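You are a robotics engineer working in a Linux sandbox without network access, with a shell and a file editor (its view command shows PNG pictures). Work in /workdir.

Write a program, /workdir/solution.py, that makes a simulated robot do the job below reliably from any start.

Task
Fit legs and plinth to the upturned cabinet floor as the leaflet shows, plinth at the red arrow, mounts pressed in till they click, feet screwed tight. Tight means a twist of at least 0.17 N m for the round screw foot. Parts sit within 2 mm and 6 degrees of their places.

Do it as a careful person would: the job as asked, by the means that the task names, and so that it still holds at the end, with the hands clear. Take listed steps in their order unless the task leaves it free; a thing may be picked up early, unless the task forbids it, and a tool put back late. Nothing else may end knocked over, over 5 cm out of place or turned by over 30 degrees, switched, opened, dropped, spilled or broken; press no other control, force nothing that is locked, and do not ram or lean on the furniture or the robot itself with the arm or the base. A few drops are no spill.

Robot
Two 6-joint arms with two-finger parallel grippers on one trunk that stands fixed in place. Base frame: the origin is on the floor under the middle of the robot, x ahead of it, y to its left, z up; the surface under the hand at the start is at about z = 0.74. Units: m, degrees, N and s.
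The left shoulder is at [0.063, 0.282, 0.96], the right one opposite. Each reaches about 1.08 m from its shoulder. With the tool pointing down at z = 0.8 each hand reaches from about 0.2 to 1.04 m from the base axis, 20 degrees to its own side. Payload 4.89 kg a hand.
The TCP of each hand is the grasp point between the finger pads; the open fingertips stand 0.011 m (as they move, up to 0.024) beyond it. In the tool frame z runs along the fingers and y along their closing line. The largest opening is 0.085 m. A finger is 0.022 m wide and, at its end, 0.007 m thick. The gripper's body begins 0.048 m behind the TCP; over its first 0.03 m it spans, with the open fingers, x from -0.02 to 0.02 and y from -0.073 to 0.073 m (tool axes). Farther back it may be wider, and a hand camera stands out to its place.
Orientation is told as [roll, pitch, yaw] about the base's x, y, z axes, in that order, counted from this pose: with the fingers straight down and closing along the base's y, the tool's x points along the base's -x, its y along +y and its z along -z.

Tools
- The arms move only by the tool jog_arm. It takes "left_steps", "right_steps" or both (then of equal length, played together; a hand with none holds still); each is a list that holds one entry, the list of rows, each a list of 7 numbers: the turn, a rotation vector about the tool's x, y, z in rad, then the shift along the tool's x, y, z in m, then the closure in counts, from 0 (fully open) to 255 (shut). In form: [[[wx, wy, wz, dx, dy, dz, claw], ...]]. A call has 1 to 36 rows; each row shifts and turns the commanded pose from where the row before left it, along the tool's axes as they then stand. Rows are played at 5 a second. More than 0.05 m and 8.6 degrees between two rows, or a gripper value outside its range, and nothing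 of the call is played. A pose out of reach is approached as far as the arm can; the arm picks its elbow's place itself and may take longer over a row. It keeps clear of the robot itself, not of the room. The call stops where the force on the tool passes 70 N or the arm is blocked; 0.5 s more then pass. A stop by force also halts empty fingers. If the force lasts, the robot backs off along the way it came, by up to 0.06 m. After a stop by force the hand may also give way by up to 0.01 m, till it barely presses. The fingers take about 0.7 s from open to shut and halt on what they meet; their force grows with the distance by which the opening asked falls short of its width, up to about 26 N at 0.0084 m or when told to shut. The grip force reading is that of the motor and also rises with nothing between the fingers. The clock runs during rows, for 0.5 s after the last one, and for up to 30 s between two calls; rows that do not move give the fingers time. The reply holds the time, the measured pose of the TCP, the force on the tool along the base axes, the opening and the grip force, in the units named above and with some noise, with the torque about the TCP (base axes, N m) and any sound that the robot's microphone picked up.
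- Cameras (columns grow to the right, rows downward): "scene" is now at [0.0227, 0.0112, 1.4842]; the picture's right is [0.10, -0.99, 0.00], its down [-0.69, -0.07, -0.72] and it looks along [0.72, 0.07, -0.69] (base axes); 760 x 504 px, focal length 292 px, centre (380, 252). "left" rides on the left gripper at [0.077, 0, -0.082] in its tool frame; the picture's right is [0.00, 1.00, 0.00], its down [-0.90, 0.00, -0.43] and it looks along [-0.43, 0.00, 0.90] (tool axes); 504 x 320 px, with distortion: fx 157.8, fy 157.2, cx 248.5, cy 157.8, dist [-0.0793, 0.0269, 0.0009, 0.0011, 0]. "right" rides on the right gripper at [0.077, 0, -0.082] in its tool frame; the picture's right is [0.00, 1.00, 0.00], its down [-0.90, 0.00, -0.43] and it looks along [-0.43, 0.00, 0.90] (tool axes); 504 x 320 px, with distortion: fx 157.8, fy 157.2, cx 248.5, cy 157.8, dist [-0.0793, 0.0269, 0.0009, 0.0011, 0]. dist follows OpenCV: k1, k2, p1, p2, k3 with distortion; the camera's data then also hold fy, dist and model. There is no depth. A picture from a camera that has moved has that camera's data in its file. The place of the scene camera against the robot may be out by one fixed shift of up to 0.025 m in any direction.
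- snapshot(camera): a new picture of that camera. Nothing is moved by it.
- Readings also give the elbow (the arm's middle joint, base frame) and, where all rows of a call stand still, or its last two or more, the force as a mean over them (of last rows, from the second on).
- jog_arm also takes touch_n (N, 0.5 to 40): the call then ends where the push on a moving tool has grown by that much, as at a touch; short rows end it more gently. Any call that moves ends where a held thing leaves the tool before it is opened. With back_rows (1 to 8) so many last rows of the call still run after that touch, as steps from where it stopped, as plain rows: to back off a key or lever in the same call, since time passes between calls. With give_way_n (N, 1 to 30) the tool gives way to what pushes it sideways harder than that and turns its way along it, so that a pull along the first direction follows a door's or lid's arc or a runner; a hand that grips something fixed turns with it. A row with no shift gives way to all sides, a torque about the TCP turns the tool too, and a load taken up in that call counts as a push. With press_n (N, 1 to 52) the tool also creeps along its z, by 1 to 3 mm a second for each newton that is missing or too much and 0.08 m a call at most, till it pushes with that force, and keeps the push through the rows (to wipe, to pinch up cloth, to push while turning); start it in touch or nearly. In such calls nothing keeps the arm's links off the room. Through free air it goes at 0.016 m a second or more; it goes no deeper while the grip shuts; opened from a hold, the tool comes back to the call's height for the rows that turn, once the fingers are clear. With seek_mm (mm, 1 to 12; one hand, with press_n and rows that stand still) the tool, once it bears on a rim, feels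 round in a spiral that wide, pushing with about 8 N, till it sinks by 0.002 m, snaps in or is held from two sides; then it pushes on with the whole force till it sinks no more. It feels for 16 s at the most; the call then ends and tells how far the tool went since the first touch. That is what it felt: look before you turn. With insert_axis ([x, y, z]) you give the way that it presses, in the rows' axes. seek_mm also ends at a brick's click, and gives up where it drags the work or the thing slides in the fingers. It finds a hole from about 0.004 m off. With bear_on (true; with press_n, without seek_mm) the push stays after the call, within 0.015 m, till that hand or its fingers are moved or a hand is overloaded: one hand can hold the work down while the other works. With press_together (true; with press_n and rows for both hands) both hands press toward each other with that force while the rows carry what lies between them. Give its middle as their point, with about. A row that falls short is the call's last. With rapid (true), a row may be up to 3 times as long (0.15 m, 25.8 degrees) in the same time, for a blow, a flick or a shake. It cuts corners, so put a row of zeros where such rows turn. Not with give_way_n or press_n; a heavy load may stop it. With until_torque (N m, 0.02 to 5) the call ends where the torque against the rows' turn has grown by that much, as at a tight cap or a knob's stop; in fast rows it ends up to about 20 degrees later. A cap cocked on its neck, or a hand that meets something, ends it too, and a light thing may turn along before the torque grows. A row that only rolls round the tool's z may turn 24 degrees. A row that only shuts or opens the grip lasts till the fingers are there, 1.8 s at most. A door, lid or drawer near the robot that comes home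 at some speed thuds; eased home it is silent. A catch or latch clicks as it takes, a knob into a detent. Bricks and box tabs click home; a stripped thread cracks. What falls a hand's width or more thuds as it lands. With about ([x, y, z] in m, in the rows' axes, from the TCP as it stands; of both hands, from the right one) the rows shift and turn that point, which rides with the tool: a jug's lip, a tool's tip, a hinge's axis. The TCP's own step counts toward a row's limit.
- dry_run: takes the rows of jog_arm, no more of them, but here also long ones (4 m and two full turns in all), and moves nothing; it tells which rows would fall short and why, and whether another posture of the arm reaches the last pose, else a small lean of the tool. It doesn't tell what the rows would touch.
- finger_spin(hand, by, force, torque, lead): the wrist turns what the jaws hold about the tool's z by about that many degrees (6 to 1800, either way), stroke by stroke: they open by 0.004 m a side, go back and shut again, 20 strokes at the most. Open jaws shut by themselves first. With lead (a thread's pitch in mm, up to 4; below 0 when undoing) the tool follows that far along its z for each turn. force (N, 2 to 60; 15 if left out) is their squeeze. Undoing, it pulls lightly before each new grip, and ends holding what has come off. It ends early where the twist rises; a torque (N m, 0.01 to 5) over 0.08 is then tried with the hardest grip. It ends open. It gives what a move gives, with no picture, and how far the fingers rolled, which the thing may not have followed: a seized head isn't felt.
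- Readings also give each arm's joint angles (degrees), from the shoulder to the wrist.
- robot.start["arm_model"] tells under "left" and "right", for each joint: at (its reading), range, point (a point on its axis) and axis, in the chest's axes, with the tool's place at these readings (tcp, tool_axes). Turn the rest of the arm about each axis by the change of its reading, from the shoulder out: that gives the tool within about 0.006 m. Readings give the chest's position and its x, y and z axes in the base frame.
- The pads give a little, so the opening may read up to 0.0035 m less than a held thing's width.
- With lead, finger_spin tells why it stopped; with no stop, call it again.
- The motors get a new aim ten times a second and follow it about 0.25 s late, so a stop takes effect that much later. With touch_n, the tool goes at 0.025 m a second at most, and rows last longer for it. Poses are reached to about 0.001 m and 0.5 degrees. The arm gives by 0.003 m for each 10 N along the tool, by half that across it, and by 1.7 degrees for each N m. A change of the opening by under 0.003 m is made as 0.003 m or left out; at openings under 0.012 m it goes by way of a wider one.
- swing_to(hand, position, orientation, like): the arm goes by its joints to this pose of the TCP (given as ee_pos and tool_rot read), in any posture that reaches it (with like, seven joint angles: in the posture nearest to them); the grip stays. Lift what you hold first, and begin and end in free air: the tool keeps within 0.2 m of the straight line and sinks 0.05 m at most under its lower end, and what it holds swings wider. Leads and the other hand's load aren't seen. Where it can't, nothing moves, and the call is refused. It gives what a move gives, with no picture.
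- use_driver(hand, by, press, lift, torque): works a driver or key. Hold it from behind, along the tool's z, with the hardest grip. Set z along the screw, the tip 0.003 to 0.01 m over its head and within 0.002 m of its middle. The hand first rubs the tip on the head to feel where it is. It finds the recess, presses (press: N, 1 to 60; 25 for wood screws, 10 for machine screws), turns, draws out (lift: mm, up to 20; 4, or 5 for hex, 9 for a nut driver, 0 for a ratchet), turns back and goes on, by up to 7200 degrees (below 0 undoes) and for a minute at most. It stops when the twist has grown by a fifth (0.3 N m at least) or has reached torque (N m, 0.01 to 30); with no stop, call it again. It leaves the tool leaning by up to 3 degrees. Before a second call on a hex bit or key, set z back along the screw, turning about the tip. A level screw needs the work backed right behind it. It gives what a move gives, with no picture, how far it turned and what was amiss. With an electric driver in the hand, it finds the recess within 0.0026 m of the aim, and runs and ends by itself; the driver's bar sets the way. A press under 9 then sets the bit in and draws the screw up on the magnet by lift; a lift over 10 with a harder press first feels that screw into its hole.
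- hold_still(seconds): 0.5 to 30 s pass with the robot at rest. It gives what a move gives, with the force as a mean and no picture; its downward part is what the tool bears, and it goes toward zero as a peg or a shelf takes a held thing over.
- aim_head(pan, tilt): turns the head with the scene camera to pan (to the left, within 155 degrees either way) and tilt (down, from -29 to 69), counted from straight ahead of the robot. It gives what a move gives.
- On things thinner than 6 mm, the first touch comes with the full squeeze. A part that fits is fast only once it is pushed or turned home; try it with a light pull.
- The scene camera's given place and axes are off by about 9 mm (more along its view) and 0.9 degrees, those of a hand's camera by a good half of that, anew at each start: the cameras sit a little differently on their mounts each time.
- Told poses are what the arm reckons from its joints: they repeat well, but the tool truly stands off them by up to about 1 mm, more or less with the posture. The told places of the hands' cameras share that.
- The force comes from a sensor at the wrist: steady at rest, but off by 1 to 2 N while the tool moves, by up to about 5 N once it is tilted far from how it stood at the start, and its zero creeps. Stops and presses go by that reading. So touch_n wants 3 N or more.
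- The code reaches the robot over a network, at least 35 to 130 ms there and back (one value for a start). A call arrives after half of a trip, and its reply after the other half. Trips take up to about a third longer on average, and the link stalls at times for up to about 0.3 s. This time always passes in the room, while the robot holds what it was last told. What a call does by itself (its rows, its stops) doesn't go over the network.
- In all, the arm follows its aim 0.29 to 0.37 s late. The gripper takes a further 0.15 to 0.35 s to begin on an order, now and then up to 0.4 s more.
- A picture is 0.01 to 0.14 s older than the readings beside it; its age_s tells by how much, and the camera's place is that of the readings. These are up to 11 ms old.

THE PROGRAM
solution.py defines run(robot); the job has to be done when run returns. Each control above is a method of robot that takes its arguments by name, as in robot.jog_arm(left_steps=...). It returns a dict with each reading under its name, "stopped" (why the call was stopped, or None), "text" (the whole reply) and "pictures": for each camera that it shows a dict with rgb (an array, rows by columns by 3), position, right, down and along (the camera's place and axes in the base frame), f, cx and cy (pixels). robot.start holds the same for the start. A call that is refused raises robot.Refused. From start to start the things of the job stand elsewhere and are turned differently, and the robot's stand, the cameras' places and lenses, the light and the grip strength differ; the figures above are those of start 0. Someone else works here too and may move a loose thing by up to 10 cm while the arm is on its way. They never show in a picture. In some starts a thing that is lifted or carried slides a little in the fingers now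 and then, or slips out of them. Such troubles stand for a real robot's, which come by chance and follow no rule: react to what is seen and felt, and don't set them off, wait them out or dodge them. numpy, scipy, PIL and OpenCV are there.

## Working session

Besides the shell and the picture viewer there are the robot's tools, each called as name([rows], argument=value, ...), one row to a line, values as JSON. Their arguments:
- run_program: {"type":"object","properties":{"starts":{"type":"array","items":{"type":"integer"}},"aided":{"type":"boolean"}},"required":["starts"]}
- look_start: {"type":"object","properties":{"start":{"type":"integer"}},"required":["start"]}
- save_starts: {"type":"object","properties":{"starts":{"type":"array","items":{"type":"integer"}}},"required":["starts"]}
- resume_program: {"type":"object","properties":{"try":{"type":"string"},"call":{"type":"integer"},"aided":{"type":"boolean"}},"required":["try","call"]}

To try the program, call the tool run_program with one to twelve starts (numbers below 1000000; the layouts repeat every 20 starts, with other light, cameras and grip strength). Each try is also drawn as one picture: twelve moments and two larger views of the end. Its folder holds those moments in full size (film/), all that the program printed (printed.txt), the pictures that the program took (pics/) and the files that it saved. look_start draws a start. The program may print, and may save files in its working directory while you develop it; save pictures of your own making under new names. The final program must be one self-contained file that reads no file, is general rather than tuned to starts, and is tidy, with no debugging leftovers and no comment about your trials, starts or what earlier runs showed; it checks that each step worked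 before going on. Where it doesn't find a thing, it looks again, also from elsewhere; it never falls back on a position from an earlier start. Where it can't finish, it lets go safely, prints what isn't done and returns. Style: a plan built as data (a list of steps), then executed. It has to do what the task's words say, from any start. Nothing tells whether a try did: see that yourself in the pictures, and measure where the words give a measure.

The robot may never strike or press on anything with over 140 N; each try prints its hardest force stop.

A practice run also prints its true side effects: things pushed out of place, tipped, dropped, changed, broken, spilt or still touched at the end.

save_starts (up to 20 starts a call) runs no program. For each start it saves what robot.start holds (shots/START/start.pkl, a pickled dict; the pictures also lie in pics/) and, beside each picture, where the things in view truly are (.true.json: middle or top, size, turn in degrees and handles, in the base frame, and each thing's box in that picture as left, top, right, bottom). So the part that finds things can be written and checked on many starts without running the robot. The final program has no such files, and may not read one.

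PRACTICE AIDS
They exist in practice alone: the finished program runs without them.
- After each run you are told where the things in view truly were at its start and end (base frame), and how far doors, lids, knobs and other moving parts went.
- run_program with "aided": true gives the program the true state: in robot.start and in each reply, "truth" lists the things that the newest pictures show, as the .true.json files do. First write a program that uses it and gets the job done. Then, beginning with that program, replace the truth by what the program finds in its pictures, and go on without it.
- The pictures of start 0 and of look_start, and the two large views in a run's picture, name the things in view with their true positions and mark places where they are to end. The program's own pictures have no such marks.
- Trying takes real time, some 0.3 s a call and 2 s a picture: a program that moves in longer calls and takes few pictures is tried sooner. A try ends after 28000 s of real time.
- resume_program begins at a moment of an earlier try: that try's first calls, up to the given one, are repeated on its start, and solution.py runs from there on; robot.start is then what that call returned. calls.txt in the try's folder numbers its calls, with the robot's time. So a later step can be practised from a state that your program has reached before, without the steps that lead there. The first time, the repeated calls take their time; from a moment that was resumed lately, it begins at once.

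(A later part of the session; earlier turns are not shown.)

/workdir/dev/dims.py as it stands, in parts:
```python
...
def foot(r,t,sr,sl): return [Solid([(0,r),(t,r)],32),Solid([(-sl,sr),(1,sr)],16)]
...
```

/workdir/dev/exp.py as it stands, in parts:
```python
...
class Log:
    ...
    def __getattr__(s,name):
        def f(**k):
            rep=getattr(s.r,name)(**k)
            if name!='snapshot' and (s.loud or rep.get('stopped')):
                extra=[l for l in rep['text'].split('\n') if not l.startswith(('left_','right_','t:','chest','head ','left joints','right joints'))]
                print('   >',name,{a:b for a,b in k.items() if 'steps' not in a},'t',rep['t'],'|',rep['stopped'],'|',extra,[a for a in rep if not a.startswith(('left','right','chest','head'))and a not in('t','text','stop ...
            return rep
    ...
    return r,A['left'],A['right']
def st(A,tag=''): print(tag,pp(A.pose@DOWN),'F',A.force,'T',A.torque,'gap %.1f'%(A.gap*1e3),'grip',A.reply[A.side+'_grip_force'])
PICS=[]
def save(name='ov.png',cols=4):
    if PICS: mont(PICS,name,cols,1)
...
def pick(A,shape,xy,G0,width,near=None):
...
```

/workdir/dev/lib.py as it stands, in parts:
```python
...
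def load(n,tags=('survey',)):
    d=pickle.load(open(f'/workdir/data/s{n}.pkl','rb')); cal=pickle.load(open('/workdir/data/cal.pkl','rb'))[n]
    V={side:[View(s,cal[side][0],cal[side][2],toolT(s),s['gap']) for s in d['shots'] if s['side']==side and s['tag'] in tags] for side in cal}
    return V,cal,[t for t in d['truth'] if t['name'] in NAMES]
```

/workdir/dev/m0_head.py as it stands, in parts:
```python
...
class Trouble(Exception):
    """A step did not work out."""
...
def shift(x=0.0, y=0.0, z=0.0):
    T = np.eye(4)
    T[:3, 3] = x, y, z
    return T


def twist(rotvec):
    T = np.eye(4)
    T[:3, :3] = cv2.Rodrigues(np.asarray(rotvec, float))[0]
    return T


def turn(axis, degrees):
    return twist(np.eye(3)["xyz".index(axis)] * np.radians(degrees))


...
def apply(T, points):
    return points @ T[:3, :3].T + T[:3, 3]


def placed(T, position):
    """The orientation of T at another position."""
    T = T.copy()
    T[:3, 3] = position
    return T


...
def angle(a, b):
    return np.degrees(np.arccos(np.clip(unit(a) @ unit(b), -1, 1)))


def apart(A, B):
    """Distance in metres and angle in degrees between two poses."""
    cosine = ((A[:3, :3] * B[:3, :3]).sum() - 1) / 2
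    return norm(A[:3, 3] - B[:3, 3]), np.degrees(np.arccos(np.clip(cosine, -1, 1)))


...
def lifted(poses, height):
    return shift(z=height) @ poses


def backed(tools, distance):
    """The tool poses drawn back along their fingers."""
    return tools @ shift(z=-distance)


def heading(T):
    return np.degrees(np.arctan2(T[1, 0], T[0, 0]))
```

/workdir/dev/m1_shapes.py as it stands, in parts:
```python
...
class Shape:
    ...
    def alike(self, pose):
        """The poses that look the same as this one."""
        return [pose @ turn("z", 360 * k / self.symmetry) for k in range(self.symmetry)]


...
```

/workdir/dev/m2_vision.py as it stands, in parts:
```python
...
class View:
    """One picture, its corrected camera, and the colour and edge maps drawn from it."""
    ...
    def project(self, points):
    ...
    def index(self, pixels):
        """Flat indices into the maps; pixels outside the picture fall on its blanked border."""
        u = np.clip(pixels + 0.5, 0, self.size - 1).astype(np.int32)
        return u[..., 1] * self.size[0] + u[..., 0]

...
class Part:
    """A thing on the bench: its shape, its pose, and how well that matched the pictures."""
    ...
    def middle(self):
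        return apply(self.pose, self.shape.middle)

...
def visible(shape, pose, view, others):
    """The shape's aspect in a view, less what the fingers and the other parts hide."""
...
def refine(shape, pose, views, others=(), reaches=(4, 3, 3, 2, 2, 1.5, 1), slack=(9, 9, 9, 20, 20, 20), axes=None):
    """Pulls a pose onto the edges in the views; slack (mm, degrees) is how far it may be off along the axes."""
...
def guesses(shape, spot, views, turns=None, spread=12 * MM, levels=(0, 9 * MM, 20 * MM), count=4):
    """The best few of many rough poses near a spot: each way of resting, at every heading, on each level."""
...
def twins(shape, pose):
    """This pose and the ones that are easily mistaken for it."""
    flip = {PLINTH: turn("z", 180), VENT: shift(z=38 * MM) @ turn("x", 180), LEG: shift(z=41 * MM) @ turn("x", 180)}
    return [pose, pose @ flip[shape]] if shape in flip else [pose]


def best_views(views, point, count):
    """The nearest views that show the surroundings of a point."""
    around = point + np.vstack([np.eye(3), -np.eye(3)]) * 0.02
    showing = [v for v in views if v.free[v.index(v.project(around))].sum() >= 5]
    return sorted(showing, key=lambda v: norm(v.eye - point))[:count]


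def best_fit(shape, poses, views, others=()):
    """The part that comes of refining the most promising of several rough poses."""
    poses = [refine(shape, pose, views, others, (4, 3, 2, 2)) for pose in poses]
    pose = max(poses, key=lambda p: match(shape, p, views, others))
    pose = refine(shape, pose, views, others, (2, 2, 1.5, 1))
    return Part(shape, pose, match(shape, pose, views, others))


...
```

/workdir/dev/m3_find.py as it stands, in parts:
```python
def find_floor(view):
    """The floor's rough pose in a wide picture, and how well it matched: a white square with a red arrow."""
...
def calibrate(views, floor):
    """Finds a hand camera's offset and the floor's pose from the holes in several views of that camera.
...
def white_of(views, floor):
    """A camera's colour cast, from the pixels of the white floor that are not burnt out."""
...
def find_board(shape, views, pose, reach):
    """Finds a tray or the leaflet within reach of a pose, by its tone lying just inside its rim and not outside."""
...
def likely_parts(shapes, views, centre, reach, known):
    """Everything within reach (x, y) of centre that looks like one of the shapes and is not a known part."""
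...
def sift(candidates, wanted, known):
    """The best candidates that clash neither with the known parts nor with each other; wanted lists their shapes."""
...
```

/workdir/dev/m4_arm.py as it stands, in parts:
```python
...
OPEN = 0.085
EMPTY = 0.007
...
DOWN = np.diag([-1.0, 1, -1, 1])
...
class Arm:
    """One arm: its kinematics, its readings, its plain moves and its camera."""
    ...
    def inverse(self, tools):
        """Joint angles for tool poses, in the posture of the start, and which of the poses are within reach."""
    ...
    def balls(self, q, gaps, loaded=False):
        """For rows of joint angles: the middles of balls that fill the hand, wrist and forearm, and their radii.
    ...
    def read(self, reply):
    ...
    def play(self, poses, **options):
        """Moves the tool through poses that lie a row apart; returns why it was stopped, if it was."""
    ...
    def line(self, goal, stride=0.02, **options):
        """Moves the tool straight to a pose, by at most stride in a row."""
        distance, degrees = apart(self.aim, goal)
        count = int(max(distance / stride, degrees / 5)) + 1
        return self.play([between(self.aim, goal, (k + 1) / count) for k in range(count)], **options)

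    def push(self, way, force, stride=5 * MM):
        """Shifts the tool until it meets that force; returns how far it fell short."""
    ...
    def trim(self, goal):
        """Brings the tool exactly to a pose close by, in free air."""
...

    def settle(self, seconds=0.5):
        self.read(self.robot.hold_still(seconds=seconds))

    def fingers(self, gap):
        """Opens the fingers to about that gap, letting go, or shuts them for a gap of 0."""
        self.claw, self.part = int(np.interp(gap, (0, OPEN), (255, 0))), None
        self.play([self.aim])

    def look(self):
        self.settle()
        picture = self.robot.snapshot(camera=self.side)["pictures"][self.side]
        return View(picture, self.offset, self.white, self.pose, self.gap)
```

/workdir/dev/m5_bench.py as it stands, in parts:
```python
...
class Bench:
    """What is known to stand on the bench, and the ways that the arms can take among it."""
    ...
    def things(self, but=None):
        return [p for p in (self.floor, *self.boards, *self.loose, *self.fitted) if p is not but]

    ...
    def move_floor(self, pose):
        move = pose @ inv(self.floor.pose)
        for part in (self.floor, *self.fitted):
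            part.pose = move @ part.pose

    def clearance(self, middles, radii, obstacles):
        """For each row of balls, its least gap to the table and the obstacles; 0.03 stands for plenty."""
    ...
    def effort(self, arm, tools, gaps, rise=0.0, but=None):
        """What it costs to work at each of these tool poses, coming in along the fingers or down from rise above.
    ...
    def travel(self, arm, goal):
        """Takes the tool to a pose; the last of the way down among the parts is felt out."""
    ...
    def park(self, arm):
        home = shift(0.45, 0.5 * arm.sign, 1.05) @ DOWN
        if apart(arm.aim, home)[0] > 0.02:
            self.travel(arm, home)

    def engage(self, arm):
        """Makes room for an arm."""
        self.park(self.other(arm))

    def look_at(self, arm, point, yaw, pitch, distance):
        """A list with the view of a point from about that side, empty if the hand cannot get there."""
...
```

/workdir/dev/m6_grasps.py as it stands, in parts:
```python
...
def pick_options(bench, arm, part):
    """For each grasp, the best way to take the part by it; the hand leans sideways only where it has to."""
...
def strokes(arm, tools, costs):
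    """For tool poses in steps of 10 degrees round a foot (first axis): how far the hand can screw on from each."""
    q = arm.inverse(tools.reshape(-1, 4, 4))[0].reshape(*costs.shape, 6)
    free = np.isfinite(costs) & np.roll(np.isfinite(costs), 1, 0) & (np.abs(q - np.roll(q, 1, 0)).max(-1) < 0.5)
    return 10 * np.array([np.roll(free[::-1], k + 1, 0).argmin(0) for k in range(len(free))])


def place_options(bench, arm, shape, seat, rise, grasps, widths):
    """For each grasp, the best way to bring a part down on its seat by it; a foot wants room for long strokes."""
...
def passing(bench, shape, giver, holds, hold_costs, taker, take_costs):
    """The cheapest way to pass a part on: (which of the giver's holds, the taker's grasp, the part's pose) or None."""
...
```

```bash
cd /workdir && cat > dev/m7_job.py <<'EOF'

# --------------------------------------------------------------------- job

FLOOR_LOOKS = [(0, -25), (-60, -15), (-100, 0), (-20, 10), (55, 0)]
SIDE_LOOKS = [(-0.1, 0.26, 0, 5), (-0.03, 0.26, 35, -25), (0.14, 0.31, 0, -5),
              (0.14, 0.45, -25, -12), (-0.06, 0.44, -35, -25), (-0.1, 0.42, 0, 10)]
NUDGES = np.array([(0, 0, 0), (0, 0, 0), (-1.3, 0, 0), (1.3, 0, 0), (0, 1.3, 0), (0, -1.3, 0), (-2.5, 0, 0), (2.5, 0, 0)]) * MM
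HOVER = 0.05
PASSING_COST = 3.5
THREAD_PITCH = 2 * MM
TWIST = 0.3


class Job:
    """The skills that the plan is made of."""

    def __init__(self, robot, plan):
        self.robot, self.plan = robot, plan
        self.arms = [Arm(robot, side) for side in ("left", "right")]
        self.bench = self.doubt = None
        self.rng, self.setbacks = np.random.default_rng(0), 0

    # ---- finding things

    def sight_floor(self):
        """The floor's rough pose, from the head camera."""
        for pan in (None, 0, 25, -25):
            if pan is not None:
                for arm in self.arms:
                    arm.line(lifted(arm.aim, max(1.05 - arm.aim[2, 3], 0)), touch_n=9)
                    arm.line(shift(0.45, 0.5 * arm.sign, 1.05) @ DOWN)
                self.robot.aim_head(pan=pan, tilt=45)
            score, floor = find_floor(View(self.robot.snapshot(camera="scene")["pictures"]["scene"]))
            if score > 0.75:
                return floor
        raise Trouble("the cabinet floor is not to be seen")

    def floor_views(self, arm, spin=0):
        self.bench.engage(arm)
        return [view for yaw, pitch in FLOOR_LOOKS
                for view in self.bench.look_at(arm, self.bench.floor.pose[:3, 3], yaw + spin, pitch, 0.24)]

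    def side_views(self, arm, spin=0):
        return [view for x, y, yaw, pitch in SIDE_LOOKS
                for view in self.bench.look_at(arm, self.bench.floor.pose[:3, 3] + (x, y * arm.sign, 0), yaw + spin, pitch, 0.29)]

    def take_stock(self):
        """Finds the floor, calibrates the hand cameras on its holes, and finds the trays, the leaflet and the parts."""
        bench = self.bench = Bench(self.arms, self.sight_floor())
        views = {}
        for arm in self.arms:
            shots = self.floor_views(arm, 15 * self.setbacks)
            arm.offset, floor, count = calibrate(shots, bench.floor.pose)
            if count < 16:
                raise Trouble("the floor's holes are not to be seen")
            if not views or apart(floor, bench.floor.pose)[0] > 8 * MM:
                bench.move_floor(placed(floor, np.r_[floor[:2, 3], FLOOR_Z]))
            arm.white, arm.bias = white_of(shots, floor), floor @ inv(bench.floor.pose)
            views[arm] = [View(v.picture, arm.offset, arm.white, v.tool, v.gap) for v in shots] + self.side_views(arm)
        x, y = bench.floor.pose[:2, 3]
        bench.boards = [find_board(LEAFLET, sum(views.values(), []), shift(x + 0.22, y, TABLE_Z), 0.12)]
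        for arm in self.arms:
            trays = [find_board(t, views[arm], shift(x, y + 0.31 * arm.sign, TABLE_Z + 9 * MM), 0.09) for t in TRAYS]
            bench.boards.append(max(trays, key=lambda t: t.score))
        self.update([(views[arm], (x + 0.02, y + 0.32 * arm.sign), (0.35, 0.34)) for arm in self.arms])

    def missing(self):
        """The shapes of the parts that the plan needs and that are not accounted for."""
        have = [p.shape for p in (*self.bench.loose, *self.bench.fitted, *(arm.part for arm in self.arms)) if p]
        return [step.shape for step in self.plan for _ in step.seats[have.count(step.shape):]]

    def update(self, regions):
        """Brings the loose parts up to date in regions given as (views, centre, reach)."""
        bench = self.bench
        for (views, centre, reach), part in itertools.product(regions, list(bench.loose)):
            near = best_views(views, part.middle, 4)
            if part in bench.loose and len(near) > 1 and (np.abs(part.middle[:2] - centre) < reach).all():
                if best_fit(part.shape, [part.pose], near, bench.things(part)).score < 0.7 * min(part.score, 0.45):
                    bench.loose.remove(part)
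        wanted, known = self.missing(), bench.things()
        bench.loose += sift([p for region in regions for p in likely_parts(wanted, *region, known)], wanted, known)

    def search(self, point):
        """Looks over the surroundings of a point for parts that have moved."""
        arm = self.arms[0] if point[1] > 0 else self.arms[1]
        self.bench.engage(arm)
        arm.fingers(OPEN)
        views = [view for yaw, pitch in ((-60, -20), (0, -28), (0, 5), (60, -20))
                 for view in self.bench.look_at(arm, np.r_[point[:2], FLOOR_Z], yaw, pitch, 0.27)]
        self.update([(views, point[:2], (0.2, 0.2))])

    def survey(self):
        """Looks over the whole bench again, from new sides."""
        regions, spin = [], self.rng.uniform(-30, 30)
        for arm in self.arms:
            arm.fingers(OPEN)
            regions.append((self.floor_views(arm, spin) + self.side_views(arm, spin),
                            self.bench.floor.pose[:2, 3] + (0.02, 0.32 * arm.sign), (0.38, 0.36)))
        self.update(regions)

    def follow_floor(self, arm):
        """Finds the floor again after it has been moved."""
        bench, views = self.bench, self.floor_views(arm)
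        rough = find_board(FLOOR, views, arm.bias @ bench.floor.pose, 0.12).pose
        seen = refine(FLOOR, rough, views, (), (3, 2, 2, 1.5, 1), (3, 3, 0.1, 0.05, 0.05, 1))
        if match(FLOOR, seen, views) > 0.3:
            seen = inv(arm.bias) @ seen
            bench.move_floor(shift(*seen[:2, 3], FLOOR_Z) @ turn("z", heading(seen)))

    def inspect(self, arm, part):
        """Measures a loose part from close by; returns the views."""
        bench, shape, views = self.bench, part.shape, []
        for yaw in (-45, 45, 0, 90, -90):
            if len(views) < 2:
                views += bench.look_at(arm, part.middle, yaw, -18, 0.16 + 0.7 * shape.radius)
        if not views:
            raise Trouble(f"the {shape.name} cannot be looked at")
        poses = twins(shape, part.pose) + (guesses(shape, part.middle, views) if shape.radius < 0.06 else [])
        seen = best_fit(shape, poses, views, bench.things(part))
        if seen.score < 0.7 * min(part.score, 0.5):
            bench.loose.remove(part)
            self.doubt = part.middle
            raise Trouble(f"the {shape.name} is no longer where it was")
        part.pose, part.score = seen.pose, seen.score
        return views

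    def check_grip(self, arm, *likely):
        """Measures how the part sits in the fingers; returns the view."""
        view, shape, others = arm.look(), arm.part.shape, self.bench.things()
        if arm.gap < EMPTY:
            raise Trouble(f"the {shape.name} slipped out of the fingers")

        def fitted(pose):
            pose = refine(shape, pose, [view], others, (4, 3, 2, 2, 1.5, 1), (5, 1, 5, 3, 8, 5), arm.pose)
            return Part(shape, pose, match(shape, pose, [view], others))

        best = max(map(fitted, (arm.pose @ arm.grip, *likely)), key=lambda p: p.score)
        if best.score < max(0.85 * arm.part.score, 0.3):
            slips = [shift(x * MM, 0, z * MM) @ turn("y", pitch)
                     for x, z, pitch in itertools.product((-6, 0, 6), (-7, 0, 7), (-14, 0, 14))]
            poses = [arm.pose @ slip @ grip for slip in slips for grip in twins(shape, arm.grip)]
            rival = max(map(fitted, poses), key=lambda p: p.score)
            best = fitted(rival.pose) if rival.score > 1.15 * best.score else best
        arm.grip, arm.part.score = inv(arm.pose) @ best.pose, best.score
        if best.score < 0.15:
            raise Trouble(f"the {shape.name} cannot be made out in the fingers")
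        return view

    # ---- taking hold

    def seat_pose(self, seat):
        return self.bench.floor.pose @ shift(*np.multiply(seat, MM))

    def places(self, arm, step, seat, held=False):
        """The options for bringing a part to its seat: by every grasp, or by the one that the arm has."""
        grasps = GRASPS[step.shape]
        tools, widths = (inv(arm.grip)[None], np.array([arm.gap])) if held else (grasps.tools, grasps.widths)
        return place_options(self.bench, arm, step.shape, self.seat_pose(seat), step.entry * MM + HOVER, tools, widths)

    def choose(self, step, seats):
        """Pairs the loose parts with the open seats; returns the easiest pair and the arm that fetches its part."""
        bench, own = self.bench, GRASPS[step.shape].costs
        parts = [p for p in bench.loose if p.shape is step.shape]
        picks = [[pick_options(bench, arm, part).costs + own for arm in self.arms] for part in parts]
        places = [[self.places(arm, step, seat).costs for arm in self.arms] for seat in seats]
        costs = np.array([[[min((pick[k] + place[k]).min(), pick[k].min() + (place[1 - k] + own).min() + PASSING_COST, 99)
                            for k in (0, 1)] for place in places] for pick in picks])
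        costs += self.rng.uniform(0, 0.4 * self.setbacks, costs.shape)
        costs += np.array([[[0.5 * abs(p.middle[1] - arm.aim[1, 3] / 2 - 0.15 * arm.sign) for arm in self.arms]] for p in parts])
        i, j = min(zip(*linear_sum_assignment(costs.min(2))), key=lambda pair: costs[pair].min())
        return parts[i], seats[j], self.arms[costs[i, j].argmin()]

    def best_grasp(self, arm, part, step, seat):
        """Which grasp to take a loose part by, the tool's pose for it and the opening."""
        grasps, other = GRASPS[part.shape], self.bench.other(arm)
        picks = pick_options(self.bench, arm, part)
        costs = picks.costs + grasps.costs + self.rng.uniform(0, 0.4 * self.setbacks, len(grasps.costs))
        direct, onward = costs + self.places(arm, step, seat).costs, self.places(other, step, seat).costs
        best = direct.argmin() if np.isfinite(direct).any() else None
        if direct.min() > costs.min() + (onward + grasps.costs).min() + PASSING_COST:
            found = passing(self.bench, part.shape, arm, list(zip(grasps.tools, grasps.widths)), costs, other, onward)
            best = found[0] if found else best
        if best is None:
            raise Trouble(f"the {part.shape.name} cannot be got at")
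        return best, picks.tools[best], picks.gaps[best]

    def take(self, arm, tool, width):
        """From the standoff, goes in to the tool pose and shuts the fingers on that width, or else backs out."""
        opening = arm.gap
        arm.trim(backed(tool, STANDOFF))
        start = arm.aim
        if arm.push(tool[:3, 2] * STANDOFF, 7) < 3 * MM:
            arm.fingers(0)
            if abs(arm.gap - width) < 4.5 * MM:
                return
            arm.fingers(opening)
        arm.line(start)
        raise Trouble("the fingers did not get round the part")

    def fetch(self, step, seats):
        """Picks up a part for one of the seats; returns the arm that holds it and that seat."""
        bench, shape = self.bench, step.shape
        if not any(p.shape is shape for p in bench.loose):
            self.survey()
            if not any(p.shape is shape for p in bench.loose):
                raise Trouble(f"no {shape.name} is to be found")
        part, seat, arm = self.choose(step, seats)
        bench.engage(arm)
        arm.fingers(OPEN)
        views = self.inspect(arm, part)
        grasp, tool, gap = self.best_grasp(arm, part, step, seat)
        self.doubt = part.middle
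        bench.travel(arm, backed(tool, STANDOFF + 0.01))
        view, others = arm.look(), bench.things(part)
        seen = refine(shape, part.pose, [*views, view], others, (3, 2, 2, 1.5, 1), (3, 3, 3, 4, 4, 4))
        if match(shape, seen, [view], others) < 0.45 * min(part.score, 0.5):
            raise Trouble(f"the {shape.name} is no longer where it was")
        tool, part.pose = seen @ inv(part.pose) @ tool, seen
        arm.fingers(gap)
        self.take(arm, tool, GRASPS[shape].widths[grasp])
        bench.loose.remove(part)
        held = inv(GRASPS[shape].tools[grasp])
        arm.part, arm.grip = part, min(shape.alike(held), key=lambda grip: apart(arm.pose @ grip, seen)[1])
        arm.push(UP * 0.04, 25)
        self.doubt = None
        return arm, seat

    def hand_over(self, giver, take_costs):
        """Passes the part to the other hand; returns whether there was a way to."""
        bench, part = self.bench, giver.part
        taker, grasps = bench.other(giver), GRASPS[part.shape]
        for _ in range(3):
            grip = giver.grip
            found = passing(bench, part.shape, giver, [(inv(grip), giver.gap)], [0], taker, take_costs)
            if not found:
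                return False
            bench.travel(giver, found[2] @ inv(grip))
            self.check_grip(giver)
            if apart(grip, giver.grip)[0] < 2 * MM and apart(grip, giver.grip)[1] < 4:
                break
        grasp, width = grasps.tools[found[1]], grasps.widths[found[1]]
        tool = taker.bias @ inv(giver.bias) @ giver.pose @ giver.grip @ grasp
        taker.fingers(width + SPARE)
        bench.travel(taker, backed(tool, STANDOFF))
        self.take(taker, tool, width)
        giver.fingers(giver.gap + SPARE)
        taker.part, taker.grip = part, inv(grasp)
        giver.push(-giver.aim[:3, 2] * STANDOFF, 12)
        bench.park(giver)
        return True

    def put_down(self, arm):
        """Lays what the arm holds on a free spot of the bench."""
        bench, (x, y) = self.bench, self.bench.floor.pose[:2, 3]
        tools = np.array([shift(x + dx, y + dy * arm.sign, 1) @ turn("z", yaw) @ DOWN for dx, dy, yaw in
                          itertools.product(np.linspace(-0.08, 0.12, 6), np.linspace(0, 0.48, 13), (-90, -45, 0, 45, 90))])
        middles, radii = arm.balls(arm.inverse(tools)[0], arm.gap, True)
        tools[:, 2, 3] -= (middles[..., 2] - radii).min(1) - FLOOR_Z - 0.025
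        q, reached = arm.inverse(tools)
        room = np.where(reached, bench.clearance(*arm.balls(q, arm.gap, True), bench.things()), -1)
        tool = tools[(room - 0.01 * np.abs(np.abs(tools[:, 1, 3] - y) - 0.3)).argmax()]
        bench.engage(arm)
        bench.travel(arm, tool)
        arm.push(-UP * 0.05, 5, 3 * MM)
        self.doubt = arm.pose[:3, 3]
        arm.fingers(arm.gap + 2 * SPARE)
        arm.line(lifted(arm.aim, 0.08))

    # ---- fitting

    def carry(self, arm, step, seat):
        """Brings the part above its seat, through the other hand if need be; returns the arm, the goal and a view."""
        self.check_grip(arm)
        for _ in range(5):
            direct, other = self.places(arm, step, seat, True), self.bench.other(arm)
            if direct.costs[0] > PASSING_COST:
                onward = self.places(other, step, seat).costs
                if direct.costs[0] > (onward + GRASPS[step.shape].costs).min() + PASSING_COST and self.hand_over(arm, onward):
                    arm = other
                    self.check_grip(arm)
                    continue
            if np.isinf(direct.costs[0]):
                break
            grip = arm.grip
            self.bench.engage(arm)
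            self.bench.travel(arm, arm.bias @ lifted(direct.tools[0], step.entry * MM + HOVER))
            view = self.check_grip(arm)
            if apart(grip, arm.grip)[0] < 3 * MM and apart(grip, arm.grip)[1] < 4:
                return arm, direct.tools[0] @ grip, view
        self.put_down(arm)
        raise Trouble(f"the {step.shape.name} has to be taken another way")

    def sight_seat(self, arm, step, goal, view):
        """The goal as this arm has to aim for it, from where the view shows the thing that takes the part."""
        bench, aim = self.bench, arm.bias @ goal
        host = min((p for p in bench.things() if p.shape is step.host), key=lambda p: norm(p.middle - goal[:3, 3]))
        others, expected = [*bench.things(host), Part(step.shape, arm.pose @ arm.grip)], arm.bias @ host.pose
        seen = refine(host.shape, expected, [view], others, (3, 2, 2, 1.5, 1), SLACK[host.shape])
        if match(host.shape, seen, [view], others) < 0.2:
            self.follow_floor(arm)
            raise Trouble(f"the {host.shape.name} is no longer where it was")
        move = seen @ inv(expected)
        entry = apply(move, aim[:3, 3] + UP * step.entry * MM / 2)
        return placed(turn("z", heading(move)) @ aim, np.r_[entry[:2], aim[2, 3]])

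    def insert(self, arm, step, target):
        """Pushes the part down onto its seat, trying a little to the sides if it jams; returns its height above it."""
        def height():
            return (arm.pose @ arm.grip - target)[2, 3]

        rest = step.thread * MM
        for count, nudge in enumerate(NUDGES):
            hover = lifted(target, step.entry * MM + 6 * MM) @ shift(*nudge)
            arm.trim(hover @ inv(arm.grip))
            if count == 0:
                self.check_grip(arm)
                arm.trim(hover @ inv(arm.grip))
            arm.heard = ""
            for _ in range(3):
                before = height()
                arm.push(-UP * (before - rest + 3 * MM + step.force * 0.5 * MM), step.force, 1.6 * MM)
                if height() < rest + MM or height() > before - MM:
                    break
            arm.line(lifted(arm.aim, max((arm.pose - arm.aim)[2, 3], 0)))
            self.check_grip(arm, lifted(target, rest))
            if "snap" in arm.heard if step.click else height() < rest + 2.5 * MM:
                return height()
            arm.push(UP * (step.entry * MM + 6 * MM - height()), 30)
        raise Trouble(f"the {step.shape.name} does not go in")

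    def let_go(self, arm):
        arm.fingers(arm.gap + SPARE)
        arm.push(-arm.aim[:3, 2] * STANDOFF, 10)

    def measure(self, arm, part, target, heights=(0,)):
        """Where a part that should be on its seat is seen, near one of these heights above the target."""
        view, others = arm.look(), self.bench.things(part)
        poses = [refine(part.shape, lifted(target, h), [view], others, (3, 2, 2, 1.5, 1), (1, 1, 3, 1.5, 1.5, 3)) for h in heights]
        return max((Part(part.shape, pose, match(part.shape, pose, [view], others)) for pose in poses), key=lambda p: p.score)

    def stroke(self, arm, axis, span, to_go):
        """Turns the gripped foot on by up to span degrees, slowly near the end of its thread.

        Returns how far it turned and whether it bears the full twist.
        """
        def at(degrees):
            sunk = THREAD_PITCH * degrees / 360 + min(degrees / 20, 1) * MM
            return shift(*axis) @ lifted(turn("z", -degrees), -sunk) @ shift(*-axis) @ start

        start, turned = arm.aim, 0.0
        while turned < span - 1:
            brisk = to_go - turned > 330
            end = min(span, to_go - 320) if brisk else span
            pace = 3 if not brisk else 18 if angle(start[:3, 2], -UP) < 4 else 8
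            angles = np.linspace(turned, end, int((end - turned) / pace) + 2)[1:]
            stopped = arm.play([at(a) for a in angles], until_torque=0.16, rapid=pace > 8)
            turned = (heading(start) - heading(arm.pose) + 10) % 360 - 10 if stopped else end
            if stopped and "torque" not in stopped:
                raise Trouble(f"the foot is blocked: {stopped}")
            for _ in range(12 if stopped else 0):
                arm.settle()
                if arm.twist(axis) > TWIST:
                    return turned, True
                turned += 1.5
                arm.play([at(turned)])
        return turned, False

    def stroke_span(self, arm, foot):
        """How far the open hand can turn about a foot from where it stands."""
        tools = np.array(FOOT.alike(foot.pose)) @ inv(arm.bias @ foot.pose) @ arm.aim
        return strokes(arm, tools, self.bench.effort(arm, tools, 0.051 + SPARE, 0, foot))[0]

    def wind(self, arm, foot, axis, to_go, most):
        """Screws the foot that the fingers are round on, in at most so many strokes; returns whether it is tight."""
        start, span, total = arm.aim, self.stroke_span(arm, foot), 0
        for count in range(most):
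            if count:
                back = np.linspace(turned, 0, int(turned / (18 if angle(start[:3, 2], -UP) < 4 else 8)) + 2)[1:]
                arm.play([shift(*axis) @ lifted(turn("z", -a), -THREAD_PITCH * total / 360) @ shift(*-axis) @ start
                          for a in back], rapid=True)
                arm.fingers(0)
            if not 0.046 < arm.gap < 0.055:
                break
            turned, tight = self.stroke(arm, axis, span, to_go - total)
            total, held = total + turned, arm.twist(axis)
            arm.fingers(0.051 + SPARE)
            if tight:
                arm.settle()
                if held - arm.twist(axis) > 0.75 * TWIST:
                    return True
            if total > to_go + 540 or turned < 10:
                break
        return False

    def screw(self, arm, step, foot, target, height):
        """Screws a foot tight that the arm holds on the start of its thread."""
        bench, grasps = self.bench, GRASPS[FOOT]
        axis = (arm.pose @ arm.grip)[:3, 3]
        arm.part, tight = None, False
        self.wind(arm, foot, axis, 360 * height / THREAD_PITCH, 1)
        for _ in range(4):
            self.let_go(arm)
            seen = self.measure(arm, foot, arm.bias @ foot.pose, np.arange(0, step.thread + 4, 4) * MM)
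            height = (inv(arm.bias) @ seen.pose - foot.pose)[2, 3]
            if tight and height < 2.5 * MM:
                return
            options = {a: place_options(bench, a, FOOT, foot.pose, step.thread * MM, grasps.tools, grasps.widths) for a in self.arms}
            costs = {a: options[a].costs + grasps.costs + (a is not arm) * 0.7 for a in self.arms}
            place = inv(arm.bias) @ seen.pose
            arm = min(self.arms, key=lambda a: costs[a].min())
            axis = apply(arm.bias, place[:3, 3])
            tool = shift(*(axis - foot.pose[:3, 3])) @ options[arm].tools[costs[arm].argmin()]
            bench.engage(arm)
            arm.fingers(0.051 + SPARE)
            bench.travel(arm, backed(tool, STANDOFF))
            self.take(arm, tool, 0.051)
            tight = self.wind(arm, foot, axis, 360 * height / THREAD_PITCH, 80)
        self.let_go(arm)
        raise Trouble("the foot does not come tight")

    def fit(self, step, seats):
        """Fits one part of a step; returns the seat that it filled."""
        bench = self.bench
        arm = next((a for a in self.arms if a.part), None)
        if arm:
            seat = min(seats, key=lambda s: self.places(arm, step, s, True).costs[0])
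        else:
            arm, seat = self.fetch(step, seats)
        arm, goal, view = self.carry(arm, step, seat)
        target = self.sight_seat(arm, step, goal, view)
        height = self.insert(arm, step, target)
        part = Part(step.shape, goal)
        bench.fitted.append(part)
        try:
            if step.thread:
                self.screw(arm, step, part, target, height)
            else:
                self.let_go(arm)
                seen = self.measure(arm, part, target)
                distance, degrees = apart(seen.pose, target)
                if seen.score < 0.15 or distance > 4 * MM or degrees > 6:
                    raise Trouble(f"the {step.shape.name} does not sit right")
        except Trouble:
            bench.fitted.remove(part)
            bench.loose.append(Part(step.shape, goal, 0.3))
            raise
        return seat

    def recover(self):
        """Gets the hands clear after a setback, and looks for what was dropped or not found."""
        for arm in self.arms:
            arm.settle()
            if arm.part and arm.gap < EMPTY:
                arm.part, self.doubt = None, arm.pose[:3, 3]
            if arm.pose[2, 3] < SAFE_Z:
                arm.push(UP * 0.03, 15)
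        holder = next((arm for arm in self.arms if arm.part), None)
        if holder and self.setbacks % 3 == 0:
            self.put_down(holder)
        if self.doubt is not None and not any(arm.part for arm in self.arms):
            point, self.doubt = self.doubt, None
            self.search(point)

    def persist(self, action, *arguments):
        """Carries an action out, recovering from setbacks a number of times."""
        for self.setbacks in range(8):
            try:
                if self.setbacks and self.bench:
                    self.recover()
                return action(*arguments)
            except (Trouble, self.robot.Refused) as trouble:
                print(f"setback: {trouble}")
        raise Trouble("too many setbacks")

    def stand_back(self):
        """Lays down whatever is still held and takes the hands clear."""
        for arm in self.arms:
            if arm.part:
                self.put_down(arm)
        for arm in self.arms:
            self.bench.park(arm)

EOF
cat > dev/m8_plan.py <<'EOF'

# -------------------------------------------------------------------- plan

# A step fits parts of one shape to seats (mm, in the floor's frame). The part meets its host entry mm above the
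# seat and is pushed down with force N; it may have to click, or to be screwed down the last thread mm.
Step = collections.namedtuple("Step", "shape seats host entry force click thread", defaults=(False, 0))

PLAN = [
    Step(MOUNT, [(x, y, 1.2) for x, y in SITES], FLOOR, entry=11, force=38, click=True),
    Step(LEG, [(x, y, 27.3) for x, y in SITES], MOUNT, entry=19, force=10),
    Step(CATCH, [(x, y, 49.6) for x, y in SITES[:2]], LEG, entry=39, force=7),
    Step(FOOT, [(x, y, 89.3) for x, y in SITES], LEG, entry=23, force=7, thread=12.3),
    Step(PLINTH, [(0, -126, 0)], FLOOR, entry=22, force=12),
    Step(VENT, [(0, -126, 54)], PLINTH, entry=50, force=10),
]

# How far (mm and degrees) a host may stand off its place.
SLACK = {FLOOR: (2, 2, 0.1, 0.05, 0.05, 0.5), MOUNT: (1.5, 1.5, 0.2, 0.2, 0.2, 1.5), LEG: (1.5, 1.5, 0.2, 1, 1, 2),
         PLINTH: (2, 2, 0.2, 0.5, 0.5, 0.5)}


def run(robot):
    job, todo = Job(robot, PLAN), [(step, list(step.seats)) for step in PLAN]
    try:
        job.persist(job.take_stock)
        for step, seats in todo:
            while seats:
                seats.remove(job.persist(job.fit, step, seats))
                print(f"{step.shape.name} fitted")
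    except Trouble as trouble:
        print(f"stopped: {trouble}; not fitted:", ", ".join(f"{len(seats)} x {step.shape.name}" for step, seats in todo if seats))
    if job.bench:
        try:
            job.persist(job.stand_back)
        except Trouble:
            print("the hands could not be taken clear")
EOF
python3 - <<'EOF'
s=open('/workdir/dev/m4_arm.py').read()
s=s.replace('''    def settle(self''','''    def twist(self, axis):
        """The torque on the tool about the upright line through that point."""
        return (self.torque + np.cross(self.pose[:3, 3] - axis, self.force))[2]

    def settle(self''')
open('/workdir/dev/m4_arm.py','w').write(s)
EOF
cat > dev/debug.py <<'EOF'

# ======================= development hooks (not part of the final program)
import pickle, time, traceback, sys
from PIL import Image
np.set_printoptions(suppress=True, linewidth=200, precision=1)
LOG = open('log.txt', 'w', buffering=1); STATE = dict(calls=0, t=0, truth=[], depth=0, pic=0, last={})
def log(*a): print('%4d %6.1f' % (STATE['calls'], STATE['t']), '  ' * STATE['depth'], *a, file=LOG)
def pp(T): return '%s %s' % (np.round(T[:3, 3] * 1e3, 1), np.round(Rotation.from_matrix(T[:3, :3]).as_euler('xyz', degrees=True), 1))
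class Spy:
    def __init__(s, robot): s.r = robot; s.start = robot.start; s.Refused = robot.Refused
    def __getattr__(s, name):
        def f(**k):
            STATE['calls'] += 1
            rep = getattr(s.r, name)(**k); STATE['t'] = rep.get('t', STATE['t'])
            if name == 'snapshot': STATE['truth'] = rep.get('truth', [])
            extra = [l for l in rep['text'].split('\n') if not l.startswith(('left_', 'right_', 't:', 'chest', 'head ', 'left joints', 'right joints'))]
            if name != 'snapshot' and extra and not (len(extra) == 1 and ('as much as was asked' in extra[0] or 'torque grew' in extra[0])): log('>>', name, {a: b for a, b in k.items() if 'steps' not in a}, extra)
            return rep
        return f
def shot(view, parts, tag, w=130):
    c = np.round(view.project(parts[0].middle)); w = 260 if parts[0].shape in (PLINTH, FLOOR) else 180 if parts[0].shape is VENT else w; sc = 390 / w
    if parts[0].shape in (PLINTH, FLOOR): c = np.clip(c, (130, 130), (374, 190))
    x0, y0 = c - w / 2
    im = cv2.warpAffine(view.picture['rgb'], np.array([[sc, 0, -x0 * sc], [0, sc, -y0 * sc]], float), (390, 390), flags=cv2.INTER_CUBIC)
    im = (255 * (im / 255.) ** .75).astype(np.uint8)
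    for p, col in zip(parts, ((255, 0, 255), (0, 255, 255))):
        e = visible(p.shape, p.pose, view, [q for q in parts if q is not p])[0]
        for q in (view.project(apply(p.pose, p.shape.points[e])) - (x0, y0)) * sc: cv2.circle(im, (int(round(q[0])), int(round(q[1]))), 1, col, -1)
    im = im[::-1, ::-1].copy(); cv2.putText(im, '%d %s' % (STATE['calls'], tag), (3, 16), 0, .55, (255, 255, 0), 2)
    Image.fromarray(im).save('dbg_%04d_%s.jpg' % (STATE['calls'], tag.split()[0]), quality=88)
def true_of(part):
    T = [t for t in STATE['truth'] if t['name'].endswith(part.shape.name)]
    if not T: return ''
    t = min(T, key=lambda t: norm(part.middle - t['centre']))
    return 'err %s tilt %.0f/%s yaw %.0f/%s' % ((part.middle - t['centre']) * 1e3, angle(part.pose[:3, 2], UP), t.get('tilt'), heading(part.pose), t.get('yaw'))
def hook(cls, name, before=None, after=None):
    f = getattr(cls, name)
    def g(self, *a, **k):
        ctx = before(self, *a, **k) if before else None
        STATE['depth'] += 1
        try: r = f(self, *a, **k)
        except Trouble as e:
            if not getattr(e, 'told', 0): log('!!', name, e); e.told = 1
            raise
        finally: STATE['depth'] -= 1
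        if after: after(self, r, ctx, *a, **k)
        return r
    setattr(cls, name, g)
_match, _look = match, Arm.look
def match(shape, pose, views, others=()):
    s = _match(shape, pose, views, others); STATE['last'] = dict(part=Part(shape, pose, s), views=views); return s
def look(self):
    STATE['view'] = _look(self); return STATE['view']
Arm.look = look
def dump(job):
    S = dict(arms=[{k: v for k, v in vars(a).items() if k not in ('robot', 'part')} | dict(held=a.part and (a.part.shape.name, a.part.score)) for a in job.arms],
             floor=job.bench.floor.pose, boards=[(p.shape.name if p.shape is LEAFLET else TRAYS.index(p.shape), p.pose) for p in job.bench.boards],
             loose=[(p.shape.name, p.pose, p.score) for p in job.bench.loose], fitted=[(p.shape.name, p.pose) for p in job.bench.fitted], t=STATE['t'])
    pickle.dump(S, open('state_%04d.pkl' % STATE['calls'], 'wb'))
def restore(robot, path):
    S = pickle.load(open(path, 'rb')); SH = {s.shape.name: s.shape for s in PLAN} | dict(leaflet=LEAFLET) | dict(enumerate(TRAYS))
    job = Job.__new__(Job); job.robot, job.plan, job.doubt, job.rng, job.setbacks = robot, PLAN, None, np.random.default_rng(0), 0
    job.arms = []
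    for d in S['arms']:
        a = Arm.__new__(Arm); vars(a).update(d); a.robot = robot; a.part = d['held'] and Part(SH[d['held'][0]], np.eye(4), d['held'][1]); job.arms.append(a)
    b = job.bench = Bench(job.arms, S['floor']); b.boards = [Part(SH[n], p) for n, p in S['boards']]
    b.loose = [Part(SH[n], p, s) for n, p, s in S['loose']]; b.fitted = [Part(SH[n], p) for n, p in S['fitted']]
    STATE['calls'] = int(path[-8:-4]); return job
def fmt(a): return 'F %s T %s gap %.1f' % (a.force, np.array2string(a.torque, precision=2), a.gap * 1e3)
hook(Job, 'fit', lambda s, step, seats: (dump(s), log('FIT', step.shape.name, len(seats), 'setbacks', s.setbacks)))
hook(Job, 'update', None, lambda s, r, c, regions: log('update', [(p.shape.name, round(float(p.score), 2), *map(int, p.middle[:2] * 1e3)) for p in s.bench.loose], 'missing', [m.name for m in s.missing()]))
hook(Job, 'take_stock', None, lambda s, r, c: log('stock', pp(s.bench.floor.pose), [(pp(a.bias @ s.bench.floor.pose), a.offset[:3] * 1e3) for a in s.arms], [(round(float(p.score), 2), pp(p.pose)) for p in s.bench.boards]))
hook(Job, 'choose', None, lambda s, r, c, *a: log('choose', r[2].side, pp(r[0].pose), '%.2f' % r[0].score, r[1]))
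hook(Job, 'inspect', lambda s, arm, part: part.pose, lambda s, r, c, arm, part: (log('inspect %.2f' % part.score, pp(part.pose), 'moved %.1f' % (norm(apply(c, part.shape.middle) - part.middle) * 1e3), true_of(part)), shot(r[-1], [part], 'inspect')))
hook(Job, 'best_grasp', None, lambda s, r, c, arm, part, *a: log('grasp', pp(GRASPS[part.shape].tools[r[0]] @ DOWN), 'tool', pp(r[1] @ DOWN), 'gap %.0f' % (r[2] * 1e3)))
hook(Job, 'take', lambda s, arm, tool, w: log('take, last match %.2f' % STATE['last']['part'].score, true_of(STATE['last']['part'])), lambda s, r, c, arm, tool, w: log('took', pp(inv(tool) @ arm.pose), fmt(arm), 'want %.1f' % (w * 1e3)))
hook(Job, 'check_grip', lambda s, arm, *a: arm.grip, lambda s, r, c, arm, *a: (log('grip %.2f' % arm.part.score, pp(placed(arm.grip @ inv(c), apply(arm.grip, arm.part.shape.middle) - apply(c, arm.part.shape.middle))), 'gap %.1f' % (arm.gap * 1e3), true_of(Part(arm.part.shape, arm.pose @ arm.grip))), shot(r, [Part(arm.part.shape, arm.pose @ arm.grip)], 'grip')))
hook(Job, 'sight_seat', None, lambda s, r, c, arm, step, goal, view: (log('seat %.2f' % STATE['last']['part'].score, (r - arm.bias @ goal)[:3, 3] * 1e3, 'yaw %.1f' % heading(r @ inv(arm.bias @ goal)), 'tool', arm.side, pp(arm.pose @ DOWN)), shot(view, [STATE['last']['part'], Part(step.shape, arm.pose @ arm.grip)], 'seat')))
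hook(Job, 'insert', lambda s, arm, step, target: STATE.update(target=target), lambda s, r, c, *a: (log('inserted %.1f' % (r * 1e3)), STATE.pop('target')))
hook(Arm, 'push', None, lambda a, r, c, way, force, *x: (r or a.part and 'target' in STATE) and log('push', way * 1e3, force, 'short %.1f' % (r * 1e3), fmt(a), pp(inv(STATE['target']) @ a.pose @ a.grip) if a.part and 'target' in STATE else ''))
hook(Job, 'measure', None, lambda s, r, c, arm, part, target, *a: (log('measure %.2f' % r.score, pp(inv(target) @ r.pose), true_of(r)), shot(STATE['view'], [r], 'measure')))
hook(Job, 'stroke', lambda s, arm, *a: arm.force, lambda s, r, c, arm, axis, span, to_go: log('stroke span %d to go %.0f turned %.0f' % (span, to_go, r[0]), r[1], 'F0', c, fmt(arm), 'twist %.2f' % arm.twist(axis), 'lean %.0f' % angle(arm.pose[:3, 2], -UP)))
for _n in ('hand_over', 'put_down', 'recover', 'search', 'survey', 'follow_floor', 'screw'): hook(Job, _n, lambda s, *a, _n=_n: log(_n.upper()))
hook(Bench, 'travel'); hook(Job, 'carry'); hook(Job, 'fetch')
_run = run
def run(robot):
    t0 = time.time(); robot = Spy(robot)
    try:
        if RESUME:
            job = restore(robot, RESUME); n = 0
            for step in PLAN:
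                seats = [s for s in step.seats if not any(p.shape is step.shape and norm((p.pose - job.seat_pose(s))[:3, 3]) < .01 for p in job.bench.fitted)]
                while seats and n < LIMIT:
                    seats.remove(job.persist(job.fit, step, seats)); print(step.shape.name, 'fitted'); n += 1
            job.stand_back()
        else: _run(robot)
    except Exception: log(traceback.format_exc()); print(traceback.format_exc()[-700:])
    log('END wall %.0f' % (time.time() - t0))
EOF
cat > dev/build.py <<'EOF'
import glob,sys,re
src=''.join(open(f).read().strip('\n')+'\n\n\n' for f in sorted(glob.glob('/workdir/dev/m[0-9]_*.py'))).rstrip('\n')+'\n'
if sys.argv[1]=='debug':
    src+='\nRESUME, LIMIT = %r, %s\n'%(('/workdir/runs/'+sys.argv[2]) if len(sys.argv)>2 else None, sys.argv[3] if len(sys.argv)>3 else 99)+open('/workdir/dev/debug.py').read()
open('/workdir/solution.py','w').write(src); compile(src,'solution.py','exec'); print(src.count('\n'),'lines')
EOF
python3 dev/build.py debug && python3 -m pyflakes solution.py 2>&1 | head
```

```text
1863 lines
python3.13: No module named pyflakes
```

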